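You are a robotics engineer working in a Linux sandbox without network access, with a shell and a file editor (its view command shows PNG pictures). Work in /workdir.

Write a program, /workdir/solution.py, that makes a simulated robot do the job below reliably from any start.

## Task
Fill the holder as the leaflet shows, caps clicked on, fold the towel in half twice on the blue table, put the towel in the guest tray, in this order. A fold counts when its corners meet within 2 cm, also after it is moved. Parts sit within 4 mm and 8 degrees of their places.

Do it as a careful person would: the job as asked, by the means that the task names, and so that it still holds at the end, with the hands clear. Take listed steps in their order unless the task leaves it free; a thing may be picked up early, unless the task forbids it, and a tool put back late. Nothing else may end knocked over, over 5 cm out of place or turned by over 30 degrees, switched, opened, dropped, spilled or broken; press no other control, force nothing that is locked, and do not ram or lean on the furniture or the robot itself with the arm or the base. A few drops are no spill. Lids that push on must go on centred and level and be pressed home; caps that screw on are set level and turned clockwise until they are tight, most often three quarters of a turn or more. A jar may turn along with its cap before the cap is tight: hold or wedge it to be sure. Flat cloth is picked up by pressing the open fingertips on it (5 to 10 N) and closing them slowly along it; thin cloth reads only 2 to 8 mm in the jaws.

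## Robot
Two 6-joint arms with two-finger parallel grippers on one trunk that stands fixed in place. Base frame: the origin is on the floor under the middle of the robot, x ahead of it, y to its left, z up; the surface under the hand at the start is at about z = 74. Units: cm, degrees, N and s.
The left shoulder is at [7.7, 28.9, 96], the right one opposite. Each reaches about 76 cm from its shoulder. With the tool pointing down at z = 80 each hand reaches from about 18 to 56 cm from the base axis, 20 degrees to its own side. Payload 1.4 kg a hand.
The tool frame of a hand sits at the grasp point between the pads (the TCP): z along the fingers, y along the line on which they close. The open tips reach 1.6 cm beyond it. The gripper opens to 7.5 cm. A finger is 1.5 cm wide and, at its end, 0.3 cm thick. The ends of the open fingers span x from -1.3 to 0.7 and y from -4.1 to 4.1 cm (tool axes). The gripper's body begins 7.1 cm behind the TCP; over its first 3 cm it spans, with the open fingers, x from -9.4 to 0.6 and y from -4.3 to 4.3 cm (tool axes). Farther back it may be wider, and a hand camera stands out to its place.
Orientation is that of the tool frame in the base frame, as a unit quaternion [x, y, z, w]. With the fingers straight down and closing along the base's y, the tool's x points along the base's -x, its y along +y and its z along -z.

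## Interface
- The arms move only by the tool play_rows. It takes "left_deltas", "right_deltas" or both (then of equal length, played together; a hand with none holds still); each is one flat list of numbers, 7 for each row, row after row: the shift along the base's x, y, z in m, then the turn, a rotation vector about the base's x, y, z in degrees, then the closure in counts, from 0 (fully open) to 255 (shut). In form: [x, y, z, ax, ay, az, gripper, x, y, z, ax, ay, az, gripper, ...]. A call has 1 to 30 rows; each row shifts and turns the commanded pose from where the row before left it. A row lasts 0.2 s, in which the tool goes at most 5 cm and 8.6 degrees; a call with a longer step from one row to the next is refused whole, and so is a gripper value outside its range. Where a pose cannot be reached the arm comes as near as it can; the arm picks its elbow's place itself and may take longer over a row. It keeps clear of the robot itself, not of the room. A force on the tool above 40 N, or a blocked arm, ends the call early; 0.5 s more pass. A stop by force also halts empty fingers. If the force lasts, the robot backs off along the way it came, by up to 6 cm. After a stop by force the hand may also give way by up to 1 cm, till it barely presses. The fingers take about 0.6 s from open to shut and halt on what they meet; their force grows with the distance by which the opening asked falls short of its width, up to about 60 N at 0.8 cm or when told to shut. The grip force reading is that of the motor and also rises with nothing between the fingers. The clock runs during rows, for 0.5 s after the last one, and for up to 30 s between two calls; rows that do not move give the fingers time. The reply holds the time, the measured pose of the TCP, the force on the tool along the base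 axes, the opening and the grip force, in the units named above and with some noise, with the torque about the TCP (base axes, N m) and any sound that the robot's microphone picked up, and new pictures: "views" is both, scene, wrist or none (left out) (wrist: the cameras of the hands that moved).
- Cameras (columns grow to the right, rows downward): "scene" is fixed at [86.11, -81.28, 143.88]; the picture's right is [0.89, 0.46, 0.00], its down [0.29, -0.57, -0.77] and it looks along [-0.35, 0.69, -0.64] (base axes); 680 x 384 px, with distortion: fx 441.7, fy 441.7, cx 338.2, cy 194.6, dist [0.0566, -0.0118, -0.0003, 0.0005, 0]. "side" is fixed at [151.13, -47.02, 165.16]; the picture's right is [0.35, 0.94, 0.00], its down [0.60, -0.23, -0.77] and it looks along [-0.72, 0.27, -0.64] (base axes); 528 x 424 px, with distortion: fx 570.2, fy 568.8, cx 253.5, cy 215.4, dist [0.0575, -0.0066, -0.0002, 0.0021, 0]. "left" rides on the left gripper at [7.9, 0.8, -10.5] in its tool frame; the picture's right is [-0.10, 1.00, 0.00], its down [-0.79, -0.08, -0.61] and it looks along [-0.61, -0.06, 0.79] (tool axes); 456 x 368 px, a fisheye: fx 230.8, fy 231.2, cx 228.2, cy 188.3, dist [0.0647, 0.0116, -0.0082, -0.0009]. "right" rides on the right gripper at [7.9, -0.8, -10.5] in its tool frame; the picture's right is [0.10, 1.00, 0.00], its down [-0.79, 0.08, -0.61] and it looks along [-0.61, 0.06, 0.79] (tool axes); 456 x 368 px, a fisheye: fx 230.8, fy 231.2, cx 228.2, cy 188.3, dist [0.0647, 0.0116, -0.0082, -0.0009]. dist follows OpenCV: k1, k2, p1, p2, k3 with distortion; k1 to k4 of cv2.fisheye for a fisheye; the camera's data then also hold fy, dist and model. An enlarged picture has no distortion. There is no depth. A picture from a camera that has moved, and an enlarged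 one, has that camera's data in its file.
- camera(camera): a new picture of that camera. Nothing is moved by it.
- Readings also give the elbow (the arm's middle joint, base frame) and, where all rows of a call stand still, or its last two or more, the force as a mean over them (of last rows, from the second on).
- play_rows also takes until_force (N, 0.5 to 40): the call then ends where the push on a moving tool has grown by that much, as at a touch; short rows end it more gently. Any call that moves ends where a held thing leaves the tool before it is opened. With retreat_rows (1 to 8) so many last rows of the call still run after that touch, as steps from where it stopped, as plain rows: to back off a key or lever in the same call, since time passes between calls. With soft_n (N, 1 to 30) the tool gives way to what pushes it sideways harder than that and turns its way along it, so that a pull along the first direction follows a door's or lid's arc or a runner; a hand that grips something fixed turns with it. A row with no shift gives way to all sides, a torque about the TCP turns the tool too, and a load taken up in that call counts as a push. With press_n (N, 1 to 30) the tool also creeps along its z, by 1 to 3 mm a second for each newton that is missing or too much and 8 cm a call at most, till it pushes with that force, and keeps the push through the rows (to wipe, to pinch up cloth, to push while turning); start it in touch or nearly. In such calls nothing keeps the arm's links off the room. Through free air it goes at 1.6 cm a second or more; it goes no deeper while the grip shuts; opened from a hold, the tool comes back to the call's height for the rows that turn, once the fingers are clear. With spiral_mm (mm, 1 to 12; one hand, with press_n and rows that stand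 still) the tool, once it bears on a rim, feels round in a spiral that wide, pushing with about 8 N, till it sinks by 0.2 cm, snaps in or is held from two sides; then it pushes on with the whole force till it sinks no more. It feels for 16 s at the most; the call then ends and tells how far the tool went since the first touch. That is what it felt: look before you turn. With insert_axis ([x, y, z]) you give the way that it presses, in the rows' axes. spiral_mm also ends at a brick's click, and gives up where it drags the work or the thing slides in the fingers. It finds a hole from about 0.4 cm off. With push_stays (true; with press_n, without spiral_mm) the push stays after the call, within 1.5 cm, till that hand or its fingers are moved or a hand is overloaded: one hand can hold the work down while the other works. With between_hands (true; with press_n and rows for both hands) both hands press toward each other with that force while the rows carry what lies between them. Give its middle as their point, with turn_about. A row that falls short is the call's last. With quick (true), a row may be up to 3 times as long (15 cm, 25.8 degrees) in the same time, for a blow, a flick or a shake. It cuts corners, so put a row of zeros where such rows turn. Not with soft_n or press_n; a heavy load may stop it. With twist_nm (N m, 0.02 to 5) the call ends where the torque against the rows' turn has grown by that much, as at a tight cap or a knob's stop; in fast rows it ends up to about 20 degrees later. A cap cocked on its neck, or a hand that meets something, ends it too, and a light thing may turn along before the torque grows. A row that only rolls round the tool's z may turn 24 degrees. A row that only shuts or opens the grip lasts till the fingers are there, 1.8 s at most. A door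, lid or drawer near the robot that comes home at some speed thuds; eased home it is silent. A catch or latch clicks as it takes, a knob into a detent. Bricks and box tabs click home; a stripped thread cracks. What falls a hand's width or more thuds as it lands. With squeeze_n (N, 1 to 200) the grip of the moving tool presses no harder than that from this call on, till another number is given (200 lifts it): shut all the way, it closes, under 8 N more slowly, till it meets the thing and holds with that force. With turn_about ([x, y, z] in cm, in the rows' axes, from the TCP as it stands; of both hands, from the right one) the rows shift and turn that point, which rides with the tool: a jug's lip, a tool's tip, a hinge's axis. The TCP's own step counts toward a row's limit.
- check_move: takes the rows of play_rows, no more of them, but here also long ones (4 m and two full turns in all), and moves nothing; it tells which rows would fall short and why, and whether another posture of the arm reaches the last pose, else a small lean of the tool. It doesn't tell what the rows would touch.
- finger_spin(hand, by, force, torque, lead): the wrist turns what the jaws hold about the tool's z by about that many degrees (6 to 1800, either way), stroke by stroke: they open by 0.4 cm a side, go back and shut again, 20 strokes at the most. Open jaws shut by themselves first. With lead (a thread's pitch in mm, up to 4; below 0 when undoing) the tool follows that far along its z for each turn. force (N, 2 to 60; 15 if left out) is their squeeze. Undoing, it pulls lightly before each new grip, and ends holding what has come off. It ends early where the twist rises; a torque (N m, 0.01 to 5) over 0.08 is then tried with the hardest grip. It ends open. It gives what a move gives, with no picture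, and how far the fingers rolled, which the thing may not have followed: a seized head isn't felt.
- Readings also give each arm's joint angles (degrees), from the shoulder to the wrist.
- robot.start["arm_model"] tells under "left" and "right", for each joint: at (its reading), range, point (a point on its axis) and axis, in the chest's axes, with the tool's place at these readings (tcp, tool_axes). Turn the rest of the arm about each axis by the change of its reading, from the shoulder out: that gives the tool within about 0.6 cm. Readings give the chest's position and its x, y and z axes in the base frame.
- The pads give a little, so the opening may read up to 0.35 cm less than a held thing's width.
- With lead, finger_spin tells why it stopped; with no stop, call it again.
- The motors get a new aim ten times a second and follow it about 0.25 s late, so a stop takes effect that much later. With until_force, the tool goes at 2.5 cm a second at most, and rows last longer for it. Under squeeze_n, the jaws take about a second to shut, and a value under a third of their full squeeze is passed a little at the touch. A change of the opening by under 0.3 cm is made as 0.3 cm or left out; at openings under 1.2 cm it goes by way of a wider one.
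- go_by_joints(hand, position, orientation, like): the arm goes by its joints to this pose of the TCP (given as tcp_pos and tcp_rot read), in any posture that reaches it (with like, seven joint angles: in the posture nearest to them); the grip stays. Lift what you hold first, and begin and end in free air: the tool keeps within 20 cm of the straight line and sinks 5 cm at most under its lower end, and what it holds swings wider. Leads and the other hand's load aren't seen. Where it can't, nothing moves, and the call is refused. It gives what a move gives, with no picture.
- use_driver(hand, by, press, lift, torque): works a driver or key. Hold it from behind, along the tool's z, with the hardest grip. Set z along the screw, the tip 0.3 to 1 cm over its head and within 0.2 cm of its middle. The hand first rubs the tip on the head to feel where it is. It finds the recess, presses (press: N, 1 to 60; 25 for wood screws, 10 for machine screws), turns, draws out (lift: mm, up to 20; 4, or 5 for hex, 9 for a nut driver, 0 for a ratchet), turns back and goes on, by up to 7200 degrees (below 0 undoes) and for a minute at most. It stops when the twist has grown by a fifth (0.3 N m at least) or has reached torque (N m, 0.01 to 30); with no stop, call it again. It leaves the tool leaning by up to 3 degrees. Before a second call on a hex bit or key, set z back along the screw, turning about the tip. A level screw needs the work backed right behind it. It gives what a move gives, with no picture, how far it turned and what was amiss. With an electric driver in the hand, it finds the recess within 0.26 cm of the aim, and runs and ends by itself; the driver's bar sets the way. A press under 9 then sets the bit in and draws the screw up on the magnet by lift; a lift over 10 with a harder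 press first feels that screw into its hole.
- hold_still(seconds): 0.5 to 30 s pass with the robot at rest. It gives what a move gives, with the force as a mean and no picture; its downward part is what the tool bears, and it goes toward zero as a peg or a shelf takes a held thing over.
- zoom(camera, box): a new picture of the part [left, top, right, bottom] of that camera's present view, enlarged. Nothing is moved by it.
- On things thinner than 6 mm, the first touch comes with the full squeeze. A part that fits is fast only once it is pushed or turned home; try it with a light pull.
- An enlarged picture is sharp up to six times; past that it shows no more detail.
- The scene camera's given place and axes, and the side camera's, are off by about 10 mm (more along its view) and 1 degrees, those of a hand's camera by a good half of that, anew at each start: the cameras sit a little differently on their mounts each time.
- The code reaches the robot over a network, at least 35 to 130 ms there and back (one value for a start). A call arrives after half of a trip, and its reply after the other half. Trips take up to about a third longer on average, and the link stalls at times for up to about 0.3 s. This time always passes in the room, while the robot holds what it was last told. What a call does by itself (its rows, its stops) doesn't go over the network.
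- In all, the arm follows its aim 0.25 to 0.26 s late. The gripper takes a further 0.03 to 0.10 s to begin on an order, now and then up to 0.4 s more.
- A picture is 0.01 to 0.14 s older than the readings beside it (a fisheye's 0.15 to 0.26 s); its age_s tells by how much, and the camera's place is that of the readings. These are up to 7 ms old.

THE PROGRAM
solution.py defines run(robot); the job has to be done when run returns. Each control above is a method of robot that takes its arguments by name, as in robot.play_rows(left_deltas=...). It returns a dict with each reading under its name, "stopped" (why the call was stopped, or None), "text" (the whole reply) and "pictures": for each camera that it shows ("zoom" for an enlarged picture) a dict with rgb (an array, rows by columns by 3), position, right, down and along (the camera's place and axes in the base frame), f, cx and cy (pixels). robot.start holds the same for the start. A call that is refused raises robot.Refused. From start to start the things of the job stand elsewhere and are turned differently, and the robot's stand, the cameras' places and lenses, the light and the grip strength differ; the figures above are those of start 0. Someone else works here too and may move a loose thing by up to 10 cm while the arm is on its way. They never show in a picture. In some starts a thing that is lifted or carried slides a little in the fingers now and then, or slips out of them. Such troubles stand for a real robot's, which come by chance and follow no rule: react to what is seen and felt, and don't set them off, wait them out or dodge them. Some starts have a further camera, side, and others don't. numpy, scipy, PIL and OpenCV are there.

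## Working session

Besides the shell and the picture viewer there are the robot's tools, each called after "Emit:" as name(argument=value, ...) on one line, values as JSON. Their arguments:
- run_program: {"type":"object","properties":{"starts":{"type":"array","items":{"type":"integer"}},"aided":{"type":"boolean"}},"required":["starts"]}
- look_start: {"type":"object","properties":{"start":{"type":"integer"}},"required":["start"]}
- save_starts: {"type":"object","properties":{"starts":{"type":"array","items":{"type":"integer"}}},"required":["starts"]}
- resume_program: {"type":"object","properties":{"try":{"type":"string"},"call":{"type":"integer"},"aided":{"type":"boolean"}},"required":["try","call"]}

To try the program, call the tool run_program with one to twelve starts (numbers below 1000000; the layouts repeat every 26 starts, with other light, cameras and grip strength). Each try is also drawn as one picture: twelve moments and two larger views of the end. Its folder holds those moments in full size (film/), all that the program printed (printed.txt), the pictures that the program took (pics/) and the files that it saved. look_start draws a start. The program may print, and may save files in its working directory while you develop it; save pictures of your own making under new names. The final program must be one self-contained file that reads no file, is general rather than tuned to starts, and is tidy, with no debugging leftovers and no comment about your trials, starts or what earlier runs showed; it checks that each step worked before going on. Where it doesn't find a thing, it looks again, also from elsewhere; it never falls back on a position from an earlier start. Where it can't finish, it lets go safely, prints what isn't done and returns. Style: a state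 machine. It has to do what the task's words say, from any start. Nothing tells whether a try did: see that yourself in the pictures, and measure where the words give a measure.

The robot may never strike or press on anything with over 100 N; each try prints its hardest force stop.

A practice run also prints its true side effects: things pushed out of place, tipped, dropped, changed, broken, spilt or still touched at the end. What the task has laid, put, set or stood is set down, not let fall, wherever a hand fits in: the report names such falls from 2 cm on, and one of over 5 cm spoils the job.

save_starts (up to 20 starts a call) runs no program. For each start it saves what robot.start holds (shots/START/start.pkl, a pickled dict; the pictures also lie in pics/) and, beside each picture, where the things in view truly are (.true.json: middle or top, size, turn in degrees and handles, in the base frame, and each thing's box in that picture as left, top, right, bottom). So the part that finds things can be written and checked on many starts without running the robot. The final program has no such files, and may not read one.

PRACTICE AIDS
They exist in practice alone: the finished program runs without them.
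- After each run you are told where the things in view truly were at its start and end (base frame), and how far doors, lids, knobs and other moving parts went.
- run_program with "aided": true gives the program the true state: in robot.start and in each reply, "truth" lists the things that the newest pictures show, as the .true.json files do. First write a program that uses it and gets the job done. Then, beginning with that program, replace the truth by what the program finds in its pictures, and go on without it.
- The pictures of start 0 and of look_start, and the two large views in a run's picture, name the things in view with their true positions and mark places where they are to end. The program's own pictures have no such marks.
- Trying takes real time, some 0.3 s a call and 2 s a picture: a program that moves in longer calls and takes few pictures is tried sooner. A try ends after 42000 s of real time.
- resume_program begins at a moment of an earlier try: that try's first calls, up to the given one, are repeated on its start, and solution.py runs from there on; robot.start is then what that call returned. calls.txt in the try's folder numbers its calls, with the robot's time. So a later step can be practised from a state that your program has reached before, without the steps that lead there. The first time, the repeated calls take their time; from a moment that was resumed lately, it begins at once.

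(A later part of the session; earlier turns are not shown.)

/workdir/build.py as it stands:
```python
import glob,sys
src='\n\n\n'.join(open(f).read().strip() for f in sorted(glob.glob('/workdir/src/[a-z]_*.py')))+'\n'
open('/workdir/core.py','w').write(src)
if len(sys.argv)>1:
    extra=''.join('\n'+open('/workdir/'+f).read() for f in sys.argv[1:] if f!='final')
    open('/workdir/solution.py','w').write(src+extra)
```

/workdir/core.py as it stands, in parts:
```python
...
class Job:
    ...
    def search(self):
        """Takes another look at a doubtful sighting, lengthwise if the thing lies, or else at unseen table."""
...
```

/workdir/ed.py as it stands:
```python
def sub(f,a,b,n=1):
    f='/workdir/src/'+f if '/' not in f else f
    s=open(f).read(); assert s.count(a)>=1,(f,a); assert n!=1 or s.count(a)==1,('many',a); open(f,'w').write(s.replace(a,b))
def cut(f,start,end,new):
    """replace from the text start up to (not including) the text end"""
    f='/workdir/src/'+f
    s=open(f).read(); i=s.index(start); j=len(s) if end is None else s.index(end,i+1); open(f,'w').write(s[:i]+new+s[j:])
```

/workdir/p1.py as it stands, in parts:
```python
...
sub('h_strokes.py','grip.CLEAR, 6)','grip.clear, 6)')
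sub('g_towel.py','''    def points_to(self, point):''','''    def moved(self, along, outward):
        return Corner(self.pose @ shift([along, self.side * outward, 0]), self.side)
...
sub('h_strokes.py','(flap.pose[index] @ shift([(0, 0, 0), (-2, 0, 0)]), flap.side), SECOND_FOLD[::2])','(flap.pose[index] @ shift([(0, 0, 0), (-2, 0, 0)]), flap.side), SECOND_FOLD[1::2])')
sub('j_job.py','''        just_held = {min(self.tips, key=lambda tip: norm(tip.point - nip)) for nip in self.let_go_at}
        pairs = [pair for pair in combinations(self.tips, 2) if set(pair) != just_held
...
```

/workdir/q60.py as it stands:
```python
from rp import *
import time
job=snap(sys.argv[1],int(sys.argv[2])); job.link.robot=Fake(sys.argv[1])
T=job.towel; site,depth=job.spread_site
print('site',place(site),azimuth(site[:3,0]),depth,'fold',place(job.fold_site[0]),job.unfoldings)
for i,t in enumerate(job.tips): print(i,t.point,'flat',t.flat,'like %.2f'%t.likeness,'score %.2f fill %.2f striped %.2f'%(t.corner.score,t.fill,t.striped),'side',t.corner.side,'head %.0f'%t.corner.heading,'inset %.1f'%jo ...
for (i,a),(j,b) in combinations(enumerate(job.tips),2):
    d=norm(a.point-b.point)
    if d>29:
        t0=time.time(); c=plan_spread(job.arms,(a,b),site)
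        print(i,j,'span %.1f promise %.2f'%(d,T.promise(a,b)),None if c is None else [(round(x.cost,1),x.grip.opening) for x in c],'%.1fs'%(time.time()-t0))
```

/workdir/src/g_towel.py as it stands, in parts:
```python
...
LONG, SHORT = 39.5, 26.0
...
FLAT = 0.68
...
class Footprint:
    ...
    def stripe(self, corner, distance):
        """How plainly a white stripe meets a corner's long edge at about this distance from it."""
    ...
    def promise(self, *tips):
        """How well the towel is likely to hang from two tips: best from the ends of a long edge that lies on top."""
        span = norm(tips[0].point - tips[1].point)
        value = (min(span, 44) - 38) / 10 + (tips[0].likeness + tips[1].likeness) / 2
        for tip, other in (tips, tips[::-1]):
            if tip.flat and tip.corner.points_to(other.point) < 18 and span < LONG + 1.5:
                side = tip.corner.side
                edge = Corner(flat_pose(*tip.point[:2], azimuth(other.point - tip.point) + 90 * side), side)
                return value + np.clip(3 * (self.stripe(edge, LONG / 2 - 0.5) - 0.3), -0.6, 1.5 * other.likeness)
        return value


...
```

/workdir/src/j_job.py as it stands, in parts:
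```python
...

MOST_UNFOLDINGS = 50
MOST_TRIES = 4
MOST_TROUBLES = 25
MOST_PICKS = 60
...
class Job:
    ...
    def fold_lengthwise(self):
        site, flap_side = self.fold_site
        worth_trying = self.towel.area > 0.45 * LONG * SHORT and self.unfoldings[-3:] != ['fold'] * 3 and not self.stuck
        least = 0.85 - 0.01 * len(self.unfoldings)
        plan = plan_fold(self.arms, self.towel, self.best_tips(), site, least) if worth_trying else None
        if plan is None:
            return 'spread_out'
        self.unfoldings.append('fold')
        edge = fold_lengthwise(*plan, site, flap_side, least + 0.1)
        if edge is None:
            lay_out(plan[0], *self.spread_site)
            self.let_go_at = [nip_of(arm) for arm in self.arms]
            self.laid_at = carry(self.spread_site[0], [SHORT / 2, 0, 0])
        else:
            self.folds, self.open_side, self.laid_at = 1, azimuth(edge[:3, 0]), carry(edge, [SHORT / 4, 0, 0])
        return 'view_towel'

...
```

```bash
cd /workdir; cat > q63.py <<'E'
import pickle,numpy as np,re
S=pickle.load(open('steps.pkl','rb'))
B=lambda s:np.array(re.search(r'\[([^\]]*)\]',s['box']).group(1).split(),float) if s and s['box'] else None
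R=[]
for s in S:
    if s['act']=='across' and int(s['run'][:3])>=93 and s['next'] and s['next']['box'] and s['rel']:
        n=s['next']; L=int(s['run'].split('start')[1])%26
        t=B(n['next']) if n['act']=='stow' else None
        R.append((B(n)[0],'%s L%d %.1f/%.1f/%.1f f2 %.1f'%(s['run'][:3],L,*B(n),max(s['rel'][:4]))+(' T %.1f'%max(n['rel'][:4]) if n['act']=='stow' and n['rel'] else '')+(' box %.1f/%.1f/%.1f'%tuple(t) if t is not None else '')))
for r in sorted(R): print(r[1])
E
python q63.py
```

```text
093 L2 13.0/20.2/12.0 f2 1.6 T 1.4 box 13.5/19.5/12.2
114 L22 13.0/20.0/12.1 f2 1.2 T 1.3 box 13.5/19.4/12.3
114 L4 13.0/20.6/12.5 f2 1.6 T 1.4 box 14.1/20.0/11.5
093 L2 13.1/20.5/12.4 f2 1.5 T 1.4 box 13.2/20.1/12.2
093 L24 13.1/20.5/12.7 f2 1.6 T 2.1 box 13.7/19.7/12.7
114 L22 13.1/20.4/12.6 f2 1.2 T 1.3 box 13.5/20.2/12.6
114 L22 13.1/20.5/12.7 f2 0.8 T 1.0 box 13.8/20.0/12.8
114 L24 13.1/20.4/12.4 f2 1.4 T 1.1 box 13.3/19.6/12.7
114 L4 13.1/20.5/12.5 f2 1.4 T 1.4 box 14.0/19.7/12.5
093 L12 13.2/20.2/12.6 f2 1.6 T 1.5 box 14.0/20.7/12.6
093 L24 13.2/20.5/12.5 f2 1.7 T 2.2 box 13.4/19.7/12.6
093 L4 13.2/20.5/12.7 f2 1.7 T 2.3 box 14.2/20.0/11.9
114 L12 13.2/20.5/12.6 f2 1.2 T 1.3 box 13.8/20.7/12.6
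114 L19 13.2/20.1/12.6 f2 1.6 T 1.1 box 13.0/19.8/11.7
093 L12 13.3/20.1/12.4 f2 1.5 T 1.4 box 13.5/20.0/12.9
093 L12 13.3/20.6/12.8 f2 1.6 T 1.3 box 13.4/20.4/12.6
093 L22 13.3/20.0/12.7 f2 1.1 T 1.2 box 13.6/19.8/12.8
093 L22 13.3/20.3/12.7 f2 1.7 T 2.2 box 13.7/19.6/12.6
093 L7 13.3/20.1/12.7 f2 1.4 box 13.1/20.0/12.6
093 L8 13.3/20.4/12.5 f2 1.6 T 1.5 box 14.7/19.8/12.2
114 L12 13.3/20.8/12.8 f2 1.5 T 1.5 box 13.8/21.2/11.9
114 L18 13.3/19.8/12.1 f2 1.0 T 1.3 box 13.2/19.1/12.3
114 L24 13.3/19.8/12.5 f2 1.3 T 1.6 box 13.3/19.4/12.6
114 L24 13.3/20.1/12.8 f2 1.3 T 1.1 box 13.6/19.4/12.8
114 L24 13.3/20.5/12.7 f2 1.2 T 1.4 box 13.4/20.3/12.9
114 L8 13.3/20.1/12.4 f2 0.9 T 1.5 box 13.2/20.1/12.5
093 L18 13.4/20.6/12.8 f2 1.8 T 1.3 box 13.5/19.6/13.1
093 L2 13.4/20.0/12.5 f2 1.8 T 2.5 box 13.7/19.0/12.9
114 L0 13.4/20.2/12.7 f2 1.5 T 1.4 box 14.4/19.8/12.5
114 L19 13.4/20.4/12.7 f2 1.5 T 1.5 box 14.4/18.9/11.9
114 L7 13.4/20.3/12.4 f2 1.6 T 1.7 box 14.3/19.5/12.1
114 L7 13.4/20.3/12.5 f2 1.2 T 0.9 box 14.1/19.9/12.3
114 L8 13.4/20.1/12.5 f2 1.6 T 1.1 box 15.2/20.1/12.9
114 L8 13.4/20.4/12.3 f2 1.1 T 1.0 box 13.7/20.9/12.5
093 L10 13.5/20.5/12.6 f2 1.6 T 1.2 box 14.0/19.1/12.7
093 L7 13.5/20.5/13.0 f2 1.1 box 13.5/20.3/12.8
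093 L8 13.5/20.0/12.8 f2 1.1 T 1.4 box 14.2/20.4/12.7
114 L16 13.5/20.3/12.5 f2 1.4 T 1.5 box 13.8/20.5/12.9
114 L16 13.5/20.5/12.9 f2 1.4 T 2.4 box 14.4/20.3/12.7
114 L22 13.5/20.8/12.7 f2 1.5 T 1.4 box 13.7/20.4/12.9
114 L7 13.5/20.3/12.6 f2 1.8 T 1.2 box 13.3/19.2/12.3
093 L0 13.6/20.7/13.1 f2 1.6 T 1.5 box 14.7/19.6/12.5
114 L0 13.6/20.3/12.7 f2 1.8 T 1.2 box 14.5/19.8/12.7
114 L0 13.6/20.3/12.9 f2 1.1 T 1.8 box 14.3/20.2/12.6
114 L12 13.6/20.2/12.7 f2 1.5 T 1.4 box 13.8/19.8/11.9
114 L7 13.6/20.4/12.7 f2 1.2 T 1.5 box 14.6/19.8/12.4
093 L10 13.7/20.6/12.8 f2 1.6 T 1.4 box 13.9/20.4/13.0
093 L14 13.7/20.3/12.6 f2 1.5 T 1.3 box 14.3/19.5/12.0
093 L14 13.7/20.5/12.6 f2 1.6 T 1.5 box 14.7/20.8/13.1
093 L0 13.8/20.8/13.1 f2 2.3 T 1.2 box 14.7/20.1/12.6
093 L14 13.8/20.8/12.3 f2 2.1 T 1.4 box 14.6/19.8/12.8
093 L4 13.8/20.4/12.7 f2 2.1 T 1.7 box 15.3/19.6/12.8
114 L14 13.8/20.4/12.9 f2 1.1 T 1.0 box 14.3/20.0/13.1
114 L16 13.8/20.4/13.3 f2 1.8 T 1.7 box 15.2/19.8/12.6
114 L11 13.9/20.5/13.1 f2 1.6 T 1.0 box 15.1/19.7/12.5
114 L14 13.9/20.9/13.1 f2 1.8 T 1.7 box 14.5/20.3/13.1
114 L11 14.0/20.1/13.1 f2 1.2 T 0.8 box 15.2/19.7/12.6
114 L12 14.0/20.7/13.1 f2 1.9 T 2.2 box 13.8/20.0/12.1
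114 L8 14.0/19.9/13.5 f2 1.3 T 11.3 box 23.6/19.4/11.2
093 L11 14.1/20.2/12.8 f2 1.4 T 1.3 box 14.6/20.2/13.3
114 L11 14.1/20.4/13.3 f2 1.2
093 L11 14.2/20.9/13.1 f2 1.9
093 L14 14.4/20.7/13.6 f2 1.7
147 L15 14.4/20.5/13.0 f2 2.0
114 L14 14.6/20.7/13.8 f2 1.7
114 L11 15.3/20.5/13.8 f2 1.6
114 L11 15.7/21.0/13.2 f2 3.5
```

```bash
cd /workdir; cat > q64.py <<'E'
import pickle,numpy as np,re,collections
S=pickle.load(open('steps.pkl','rb'))
G=collections.defaultdict(list)
for s in S:
    if int(s['run'][:3])>=79 and s['togo'] is not None and s['act'] in('spread','shake','foldback'):
        held=[(op,[k for d,k in ds if d<3.2]) for op,ds in s['nips']]
        if s['act']=='spread' and len(held)==2:
            a,b=held[0][1],held[1][1]
            t='none' if not a and not b else 'one' if not a or not b else 'multi' if len(a)+len(b)>2 else {1:'long',2:'diag',3:'short'}[a[0]^b[0]]
        else: t='-' if len(held)!=1 else '%.1f/%d'%(held[0][0],len(held[0][1]))
        G[s['act'],t,'open>.7' if s['open']>.7 else ''].append(s)
for k,v in sorted(G.items()):
    t=np.array([s['togo'] for s in v]); print(k,len(v),'togo %.1f'%t.mean(),'next fold %.2f'%(t==1).mean(),'trouble %.2f'%np.mean([bool(s['trouble']) for s in v]),'open after %.2f'%np.mean([s['next']['open'] for s in v]))
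print([(s['run'],s['n'],s['open'],s['act'],s['togo']) for k,v in G.items() if k[2] for s in v])
E
python q64.py
```

```text
('foldback', '-', '') 10 togo 2.1 next fold 0.30 trouble 0.10 open after 0.60
('foldback', '-', 'open>.7') 1 togo 1.0 next fold 1.00 trouble 0.00 open after 0.75
('shake', '-', '') 10 togo 7.7 next fold 0.00 trouble 1.00 open after 0.34
('shake', '3.2/0', '') 65 togo 5.4 next fold 0.02 trouble 0.00 open after 0.43
('shake', '3.2/1', '') 58 togo 4.2 next fold 0.05 trouble 0.12 open after 0.49
('shake', '3.2/1', 'open>.7') 1 togo 6.0 next fold 0.00 trouble 0.00 open after 0.56
('shake', '3.2/2', '') 17 togo 4.1 next fold 0.06 trouble 0.00 open after 0.55
('shake', '3.2/3', '') 8 togo 5.0 next fold 0.12 trouble 0.00 open after 0.43
('shake', '3.2/4', '') 2 togo 5.0 next fold 0.00 trouble 0.00 open after 0.49
('shake', '4.2/0', '') 14 togo 5.1 next fold 0.14 trouble 0.00 open after 0.48
('shake', '4.2/1', '') 67 togo 4.3 next fold 0.03 trouble 0.00 open after 0.47
('shake', '4.2/2', '') 2 togo 4.5 next fold 0.00 trouble 0.00 open after 0.47
('shake', '5.0/0', '') 8 togo 2.4 next fold 0.12 trouble 0.25 open after 0.45
('shake', '5.0/1', '') 5 togo 7.4 next fold 0.00 trouble 0.00 open after 0.51
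('shake', '5.0/2', '') 1 togo 12.0 next fold 0.00 trouble 0.00 open after 0.49
('spread', '-', '') 10 togo 4.0 next fold 0.10 trouble 1.00 open after 0.54
('spread', 'diag', '') 82 togo 4.0 next fold 0.07 trouble 0.09 open after 0.48
('spread', 'diag', 'open>.7') 4 togo 3.8 next fold 0.25 trouble 0.00 open after 0.53
('spread', 'long', '') 81 togo 1.9 next fold 0.72 trouble 0.01 open after 0.75
('spread', 'long', 'open>.7') 7 togo 1.0 next fold 1.00 trouble 0.00 open after 0.93
('spread', 'multi', '') 14 togo 2.6 next fold 0.07 trouble 0.00 open after 0.56
('spread', 'none', '') 30 togo 3.4 next fold 0.33 trouble 0.07 open after 0.51
('spread', 'one', '') 102 togo 3.5 next fold 0.25 trouble 0.03 open after 0.54
('spread', 'one', 'open>.7') 2 togo 1.5 next fold 0.50 trouble 0.00 open after 0.66
[('079_start208', 329, 0.8, 'spread', 1), ('114_start274', 631, 0.89, 'spread', 2), ('079_start216', 462, 0.8, 'shake', 6), ('080_start220', 318, 1.0, 'spread', 1), ('080_start227', 300, 0.82, 'spread', 1), ('080_start242', 649, 0.77, 'spread', 1), ('093_start245', 492, 0.74, 'spread', 1), ('093_start248', 290, 0.78, 'spread', 1), ('114_start272', 758, 0.79, 'spread', 1), ('114_start276', 343, 1.0, 'spread', 1), ('080_start238', 316, 0.72, 'foldback', 1), ('080_start238', 482, 0.72, 'spread', 6), ('093_start245', 369, 0.72, 'spread', 5), ('114_start286', 511, 0.72, 'spread', 1), ('147_start427', 387, 0.96, 'spread', 3)]
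```

```bash
cd /workdir; ./lw 147_start427 201 300 | cut -c1-190 | awk 'NR<40 || /==|TROUBLE|check_load|way|heard/'; sed -n '/^def feel_round/,/^def set_down/p' src/f_holder.py | head -130
```

```text
201 camera left _look2>look>picture
== choose call 201 real 374
   way cap left slant -22.0 [-1.24  0.  ] [80.4  0. ] cost 6.5 final True at [19.36 21.89 74.  ] to [51.57 22.29 81.  ]
== pick call 201 real 374
202 t277 pick_up>travel 16  l [20.2  22.32 85.26] F[1.2 0.1 0.9] gap 4.88/0.1 
203 camera left _look2>look>picture
204 t279 pick>pick_up>approach 7  l [20.17 22.06 77.95] F[1.1 0.2 0.4] gap 4.88/0.0 
205 camera left _look2>look>picture
206 t281 pick>pick_up>approach 5  l [20.01 21.96 76.13] F[-0.6 -0.2 -0.1] gap 4.88/0.0 
207 camera left _look2>look>picture
208 t282 pick>pick_up>grip 1 {'squeeze_n': 45} l [19.85 22.   76.1 ] F[ 0.7  0.2 -0.2] gap 2.37/40.5 
209 t284 pick_up>rise>line 6  l [19.79 22.04 86.2 ] F[ 0.5 -0.1  0.3] gap 2.37/40.7 
210 camera left _look2>look>picture
      check_load [-0.66  0.    2.09] foot [19.21 21.91 84.06] [('bottle cap', [19.7, 22.2, 85.0], 0)]
== put call 210 real 387
211 t288 bring>travel 14  l [52.23 22.73 86.92] F[-0.8  0.5 -0.2] gap 2.37/41.2 
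212 camera left _look2>look>picture
      check_load [-0.66  0.    2.09] foot [51.83 22.31 84.56] [('bottle cap', [52.2, 22.2, 85.5], 0)]
213 t289 press_cap>fit_in>approach 3  l [52.03 22.48 85.89] F[-1.6 -0.8 -0.5] gap 2.37/40.6 
214 camera left _look2>look>picture
215 t291 press_cap>fit_in>approach 4  l [52.14 22.56 85.05] F[1.3 0.  0. ] gap 2.37/41.0 
216 t293 fit_in>feel_round>line 6  l [52.09 22.43 84.22] F[-3.3  0.8  2.2] gap 2.37/40.9 
217 t295 fit_in>feel_round>pass_by 6  l [52.34 22.32 84.22] F[-1.7  0.   1.2] gap 2.37/41.2 
218 t296 fit_in>feel_round>pass_by 6  l [52.27 22.68 84.26] F[-0.3 -0.4  2. ] gap 2.37/40.5 
219 t298 fit_in>feel_round>pass_by 6  l [51.88 22.79 84.34] F[ 1.7 -0.1  3.3] gap 2.37/40.8 
220 t300 fit_in>feel_round>pass_by 6  l [52.39 22.34 84.32] F[1.7 1.8 4. ] gap 2.37/41.2 
221 t302 fit_in>feel_round>pass_by 6  l [52.95 22.37 84.27] F[-1.9  0.3  2.3] gap 2.37/40.6 
222 t304 fit_in>feel_round>pass_by 6  l [52.48 23.12 84.28] F[-2.9 -1.2  2.5] gap 2.37/41.3 
223 t305 press_cap>fit_in>line 3  l [51.99 22.49 86.94] F[ 2.2  0.3 -0.4] gap 2.37/40.7 
224 camera left _look2>look>picture
      check_load [-0.66  0.    2.09] foot [51.51 22.11 84.59] [('bottle cap', [52.0, 22.0, 85.4], 1)]
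225 t307 press_cap>fit_in>approach 4  l [51.56 22.47 85.48] F[1.1 0.  0.3] gap 2.37/41.0 
226 camera left _look2>look>picture
227 t308 press_cap>fit_in>approach 4  l [51.81 22.49 85.31] F[-0.6 -0.7 -0.8] gap 2.37/40.6 
228 t310 fit_in>feel_round>line 7  l [51.92 22.43 84.24] F[0.5 2.1 4.7] gap 2.37/41.0 
229 t312 fit_in>feel_round>pass_by 6  l [52.26 22.45 84.27] F[-1.5  0.5  2.6] gap 2.37/40.6 
230 t314 fit_in>feel_round>pass_by 6  l [52.04 22.81 84.22] F[-1.9 -0.7  2.8] gap 2.37/40.4 
231 t316 fit_in>feel_round>pass_by 6  l [51.36 23.16 83.55] F[0.2 0.2 1.8] gap 2.37/41.2 
232 t317 press_cap>fit_in>line 3  l [51.71 22.52 87.05] F[-1.8 -0.1 -0.7] gap 2.37/40.4 
      check_load [-0.66  0.    2.09] foot [51.25 22.18 84.7 ] [('bottle cap', [51.8, 22.2, 85.6], 1)]
      check_load [-0.66  0.    2.09] foot [51.66 21.99 84.55] [('bottle cap', [52.1, 22.1, 85.4], 1)]
   TROUBLE the cap does not go into its place
== recover call 245 real 485
== replan call 245 real 485
      check_load [-0.66  0.    2.09] foot [51.59 22.04 84.54] [('bottle cap', [52.1, 22.1, 85.4], 1)]
== put call 246 real 486
      check_load [-0.66  0.    2.09] foot [51.06 22.03 84.32] [('bottle cap', [51.5, 22.0, 85.1], 1)]
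      check_load [-0.66  0.    2.09] foot [50.82 21.33 84.67] [('bottle cap', [51.3, 21.4, 85.5], 1)]
      check_load [-0.66  0.    2.09] foot [50.72 21.52 84.53] [('bottle cap', [51.2, 21.6, 85.4], 1)]
      check_load [-0.66  0.    2.09] foot [51.2  21.39 84.52] [('bottle cap', [51.7, 21.5, 85.4], 1)]
   TROUBLE the cap does not go into its place
== recover call 284 real 587
== replan call 284 real 587
      check_load [-0.66  0.    2.09] foot [51.22 21.43 84.53] [('bottle cap', [51.7, 21.5, 85.4], 1)]
== put call 285 real 589
      check_load [-0.66  0.    2.09] foot [27.    9.23 84.1 ] [('bottle cap', [27.5, 9.5, 85.1], 1)]
== choose call 292 real 607
   way cap left slant 10.0 [-60.   0.] [-25.46   0.  ] cost 3.5 final True at [26.89  9.11 74.  ] to [51.05 21.68 81.  ]
== pick call 292 real 607
def feel_round(way, pose_at, middle):
    """Bears lightly on the rim and feels round its middle in a growing spiral. Tells whether the load has sunk in.

    The spiral is kept centred against the slide that a soft wrist gives. A cap that sinks far off lies beside the neck.
    """
    arm, heights, ahead, slide, spiral = way.arm, [], level(way.put[0]), 0.0, [0 * UP]
    arm.line(pose_at(0 * UP), 0.4)
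    for stroke in range(7):
        miss = load_foot(arm) - middle
        heights.append(miss[2])
        if way.snapped or heights[-1] < np.clip(max(heights) - 0.45, -0.65 + 0.1 * (stroke > 0), -0.38):
            return way.snapped or arm.load.kind != CAP or norm(miss[:2]) < 0.7
        slide = np.clip(slide + 0.7 * (miss - spiral[-1]) @ ahead, -0.8, 0.8)
        turns = stroke + np.arange(1, 7) / 6
        spiral = carry(turn(2, way.put[0]), level(180 - 270 * turns) * (1, 1.5, 0) * (0.3 + 0.1 * turns[:, None]))
        if stroke < 6:
            arm.pass_by([pose_at(offset - slide * ahead) for offset in spiral])
    return False


def fit_in(way, target, depth):
    """Lowers the load into (or over) an opening of this depth. Gives the pose in which it would be home."""
    arm, over = way.arm, bring(way, target)
    for start in carry(turn(2, way.put[0]), STARTS) + depth * UP:
        arm.approach(over(start + 1.5 * UP))
        arm.look()
        arm.approach(over(start + 0.6 * UP), 0.7)
        sunk = feel_round(way, lambda offset: over(start + offset - 1.1 * UP), target() + depth * UP)
        arm.scene.renew_holder(sigma=0.15)
        if sunk:
            arm.line(over((depth - 1) * UP), 0.5)
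            return over(0 * UP)
        arm.line(arm.lifted(over(start + 3 * UP), arm.gap))
        check_load(arm)
    raise Trouble(f'the {NAMES[arm.load.kind]} does not go into its place')


def seat_bottle(way):
    arm, scene, kind = way.arm, way.arm.scene, way.thing.kind
    arm.line(raised(fit_in(way, lambda: scene.hole(kind), HOLDER_TOP - SEAT_Z), -0.1), 0.5)
    scene.add(kind, scene.hole(kind), 2.0, 0.15).seated = True
    let_go(arm)
    arm.rise()
    arm.look()


def press_cap(way, bottle):
    """Sets the cap over the neck and bears down on it, harder and harder, till it snaps."""
    arm, scene = way.arm, way.arm.scene
    fit_in(way, lambda: scene.foot(bottle) + CAP_SEAT * UP, 1.0)
    touching, foot, force = arm.read_pose, load_foot(arm), 0
    while force < 34 and not way.snapped and norm(load_foot(arm) - foot) < 0.5 + 0.065 * force:
        harder = force + (10 if force == 0 else 5)
        arm.push(touching, foot, (force, harder))
        force = harder
    if force:
        arm.push(touching, foot, (force, 0))
    scene.renew_holder()
    if not way.snapped:
        raise Trouble(f'the cap does not snap onto the {NAMES[bottle.kind]}')
    bottle.capped = True
    let_go(arm)
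    arm.rise()
    arm.look()
```

```bash
cd /workdir; cat > e2.py <<'E'
from ed import *
sub('j_job.py','MOST_UNFOLDINGS = 50','MOST_UNFOLDINGS = 110')
sub('j_job.py','MOST_TROUBLES = 25','MOST_TROUBLES = 35')
sub('j_job.py','least = 0.85 - 0.01 * len(self.unfoldings)','least = max(0.85 - 0.01 * len(self.unfoldings), FLAT)')
sub('g_towel.py',"""                return value + np.clip(3 * (self.stripe(edge, LONG / 2 - 0.5) - 0.3), -0.6, 1.5 * other.likeness)
""","""                trust = max(other.likeness, self.area / (LONG * SHORT) - 0.5)
                return value + np.clip(3 * (self.stripe(edge, LONG / 2 - 0.5) - 0.3), -0.6, 1.5 * trust)
""")
E
python e2.py; python build.py final; python lint.py; diff solution.py solution_146.py; python q60.py 147_start427 387 | tail -4; cp solution.py solution_148.py; cp -r src src_148
```

```text
unused []
long [] 47
2228,2229c2228
<                 trust = max(other.likeness, self.area / (LONG * SHORT) - 0.5)
<                 return value + np.clip(3 * (self.stripe(edge, LONG / 2 - 0.5) - 0.3), -0.6, 1.5 * trust)
---
>                 return value + np.clip(3 * (self.stripe(edge, LONG / 2 - 0.5) - 0.3), -0.6, 1.5 * other.likeness)
2979c2978
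< MOST_UNFOLDINGS = 110
---
> MOST_UNFOLDINGS = 50
2981c2980
< MOST_TROUBLES = 35
---
> MOST_TROUBLES = 25
3257c3256
<         least = max(0.85 - 0.01 * len(self.unfoldings), FLAT)
---
>         least = 0.85 - 0.01 * len(self.unfoldings)
0 2 span 41.6 promise 0.88 [(3.6, 4.2), (3.4, 5.0)] 0.4s
0 3 span 36.8 promise 1.08 [(2.0, 3.5), (3.4, 5.0)] 0.4s
1 2 span 39.2 promise 2.62 None 0.4s
1 3 span 46.5 promise 1.60 None 0.2s
```

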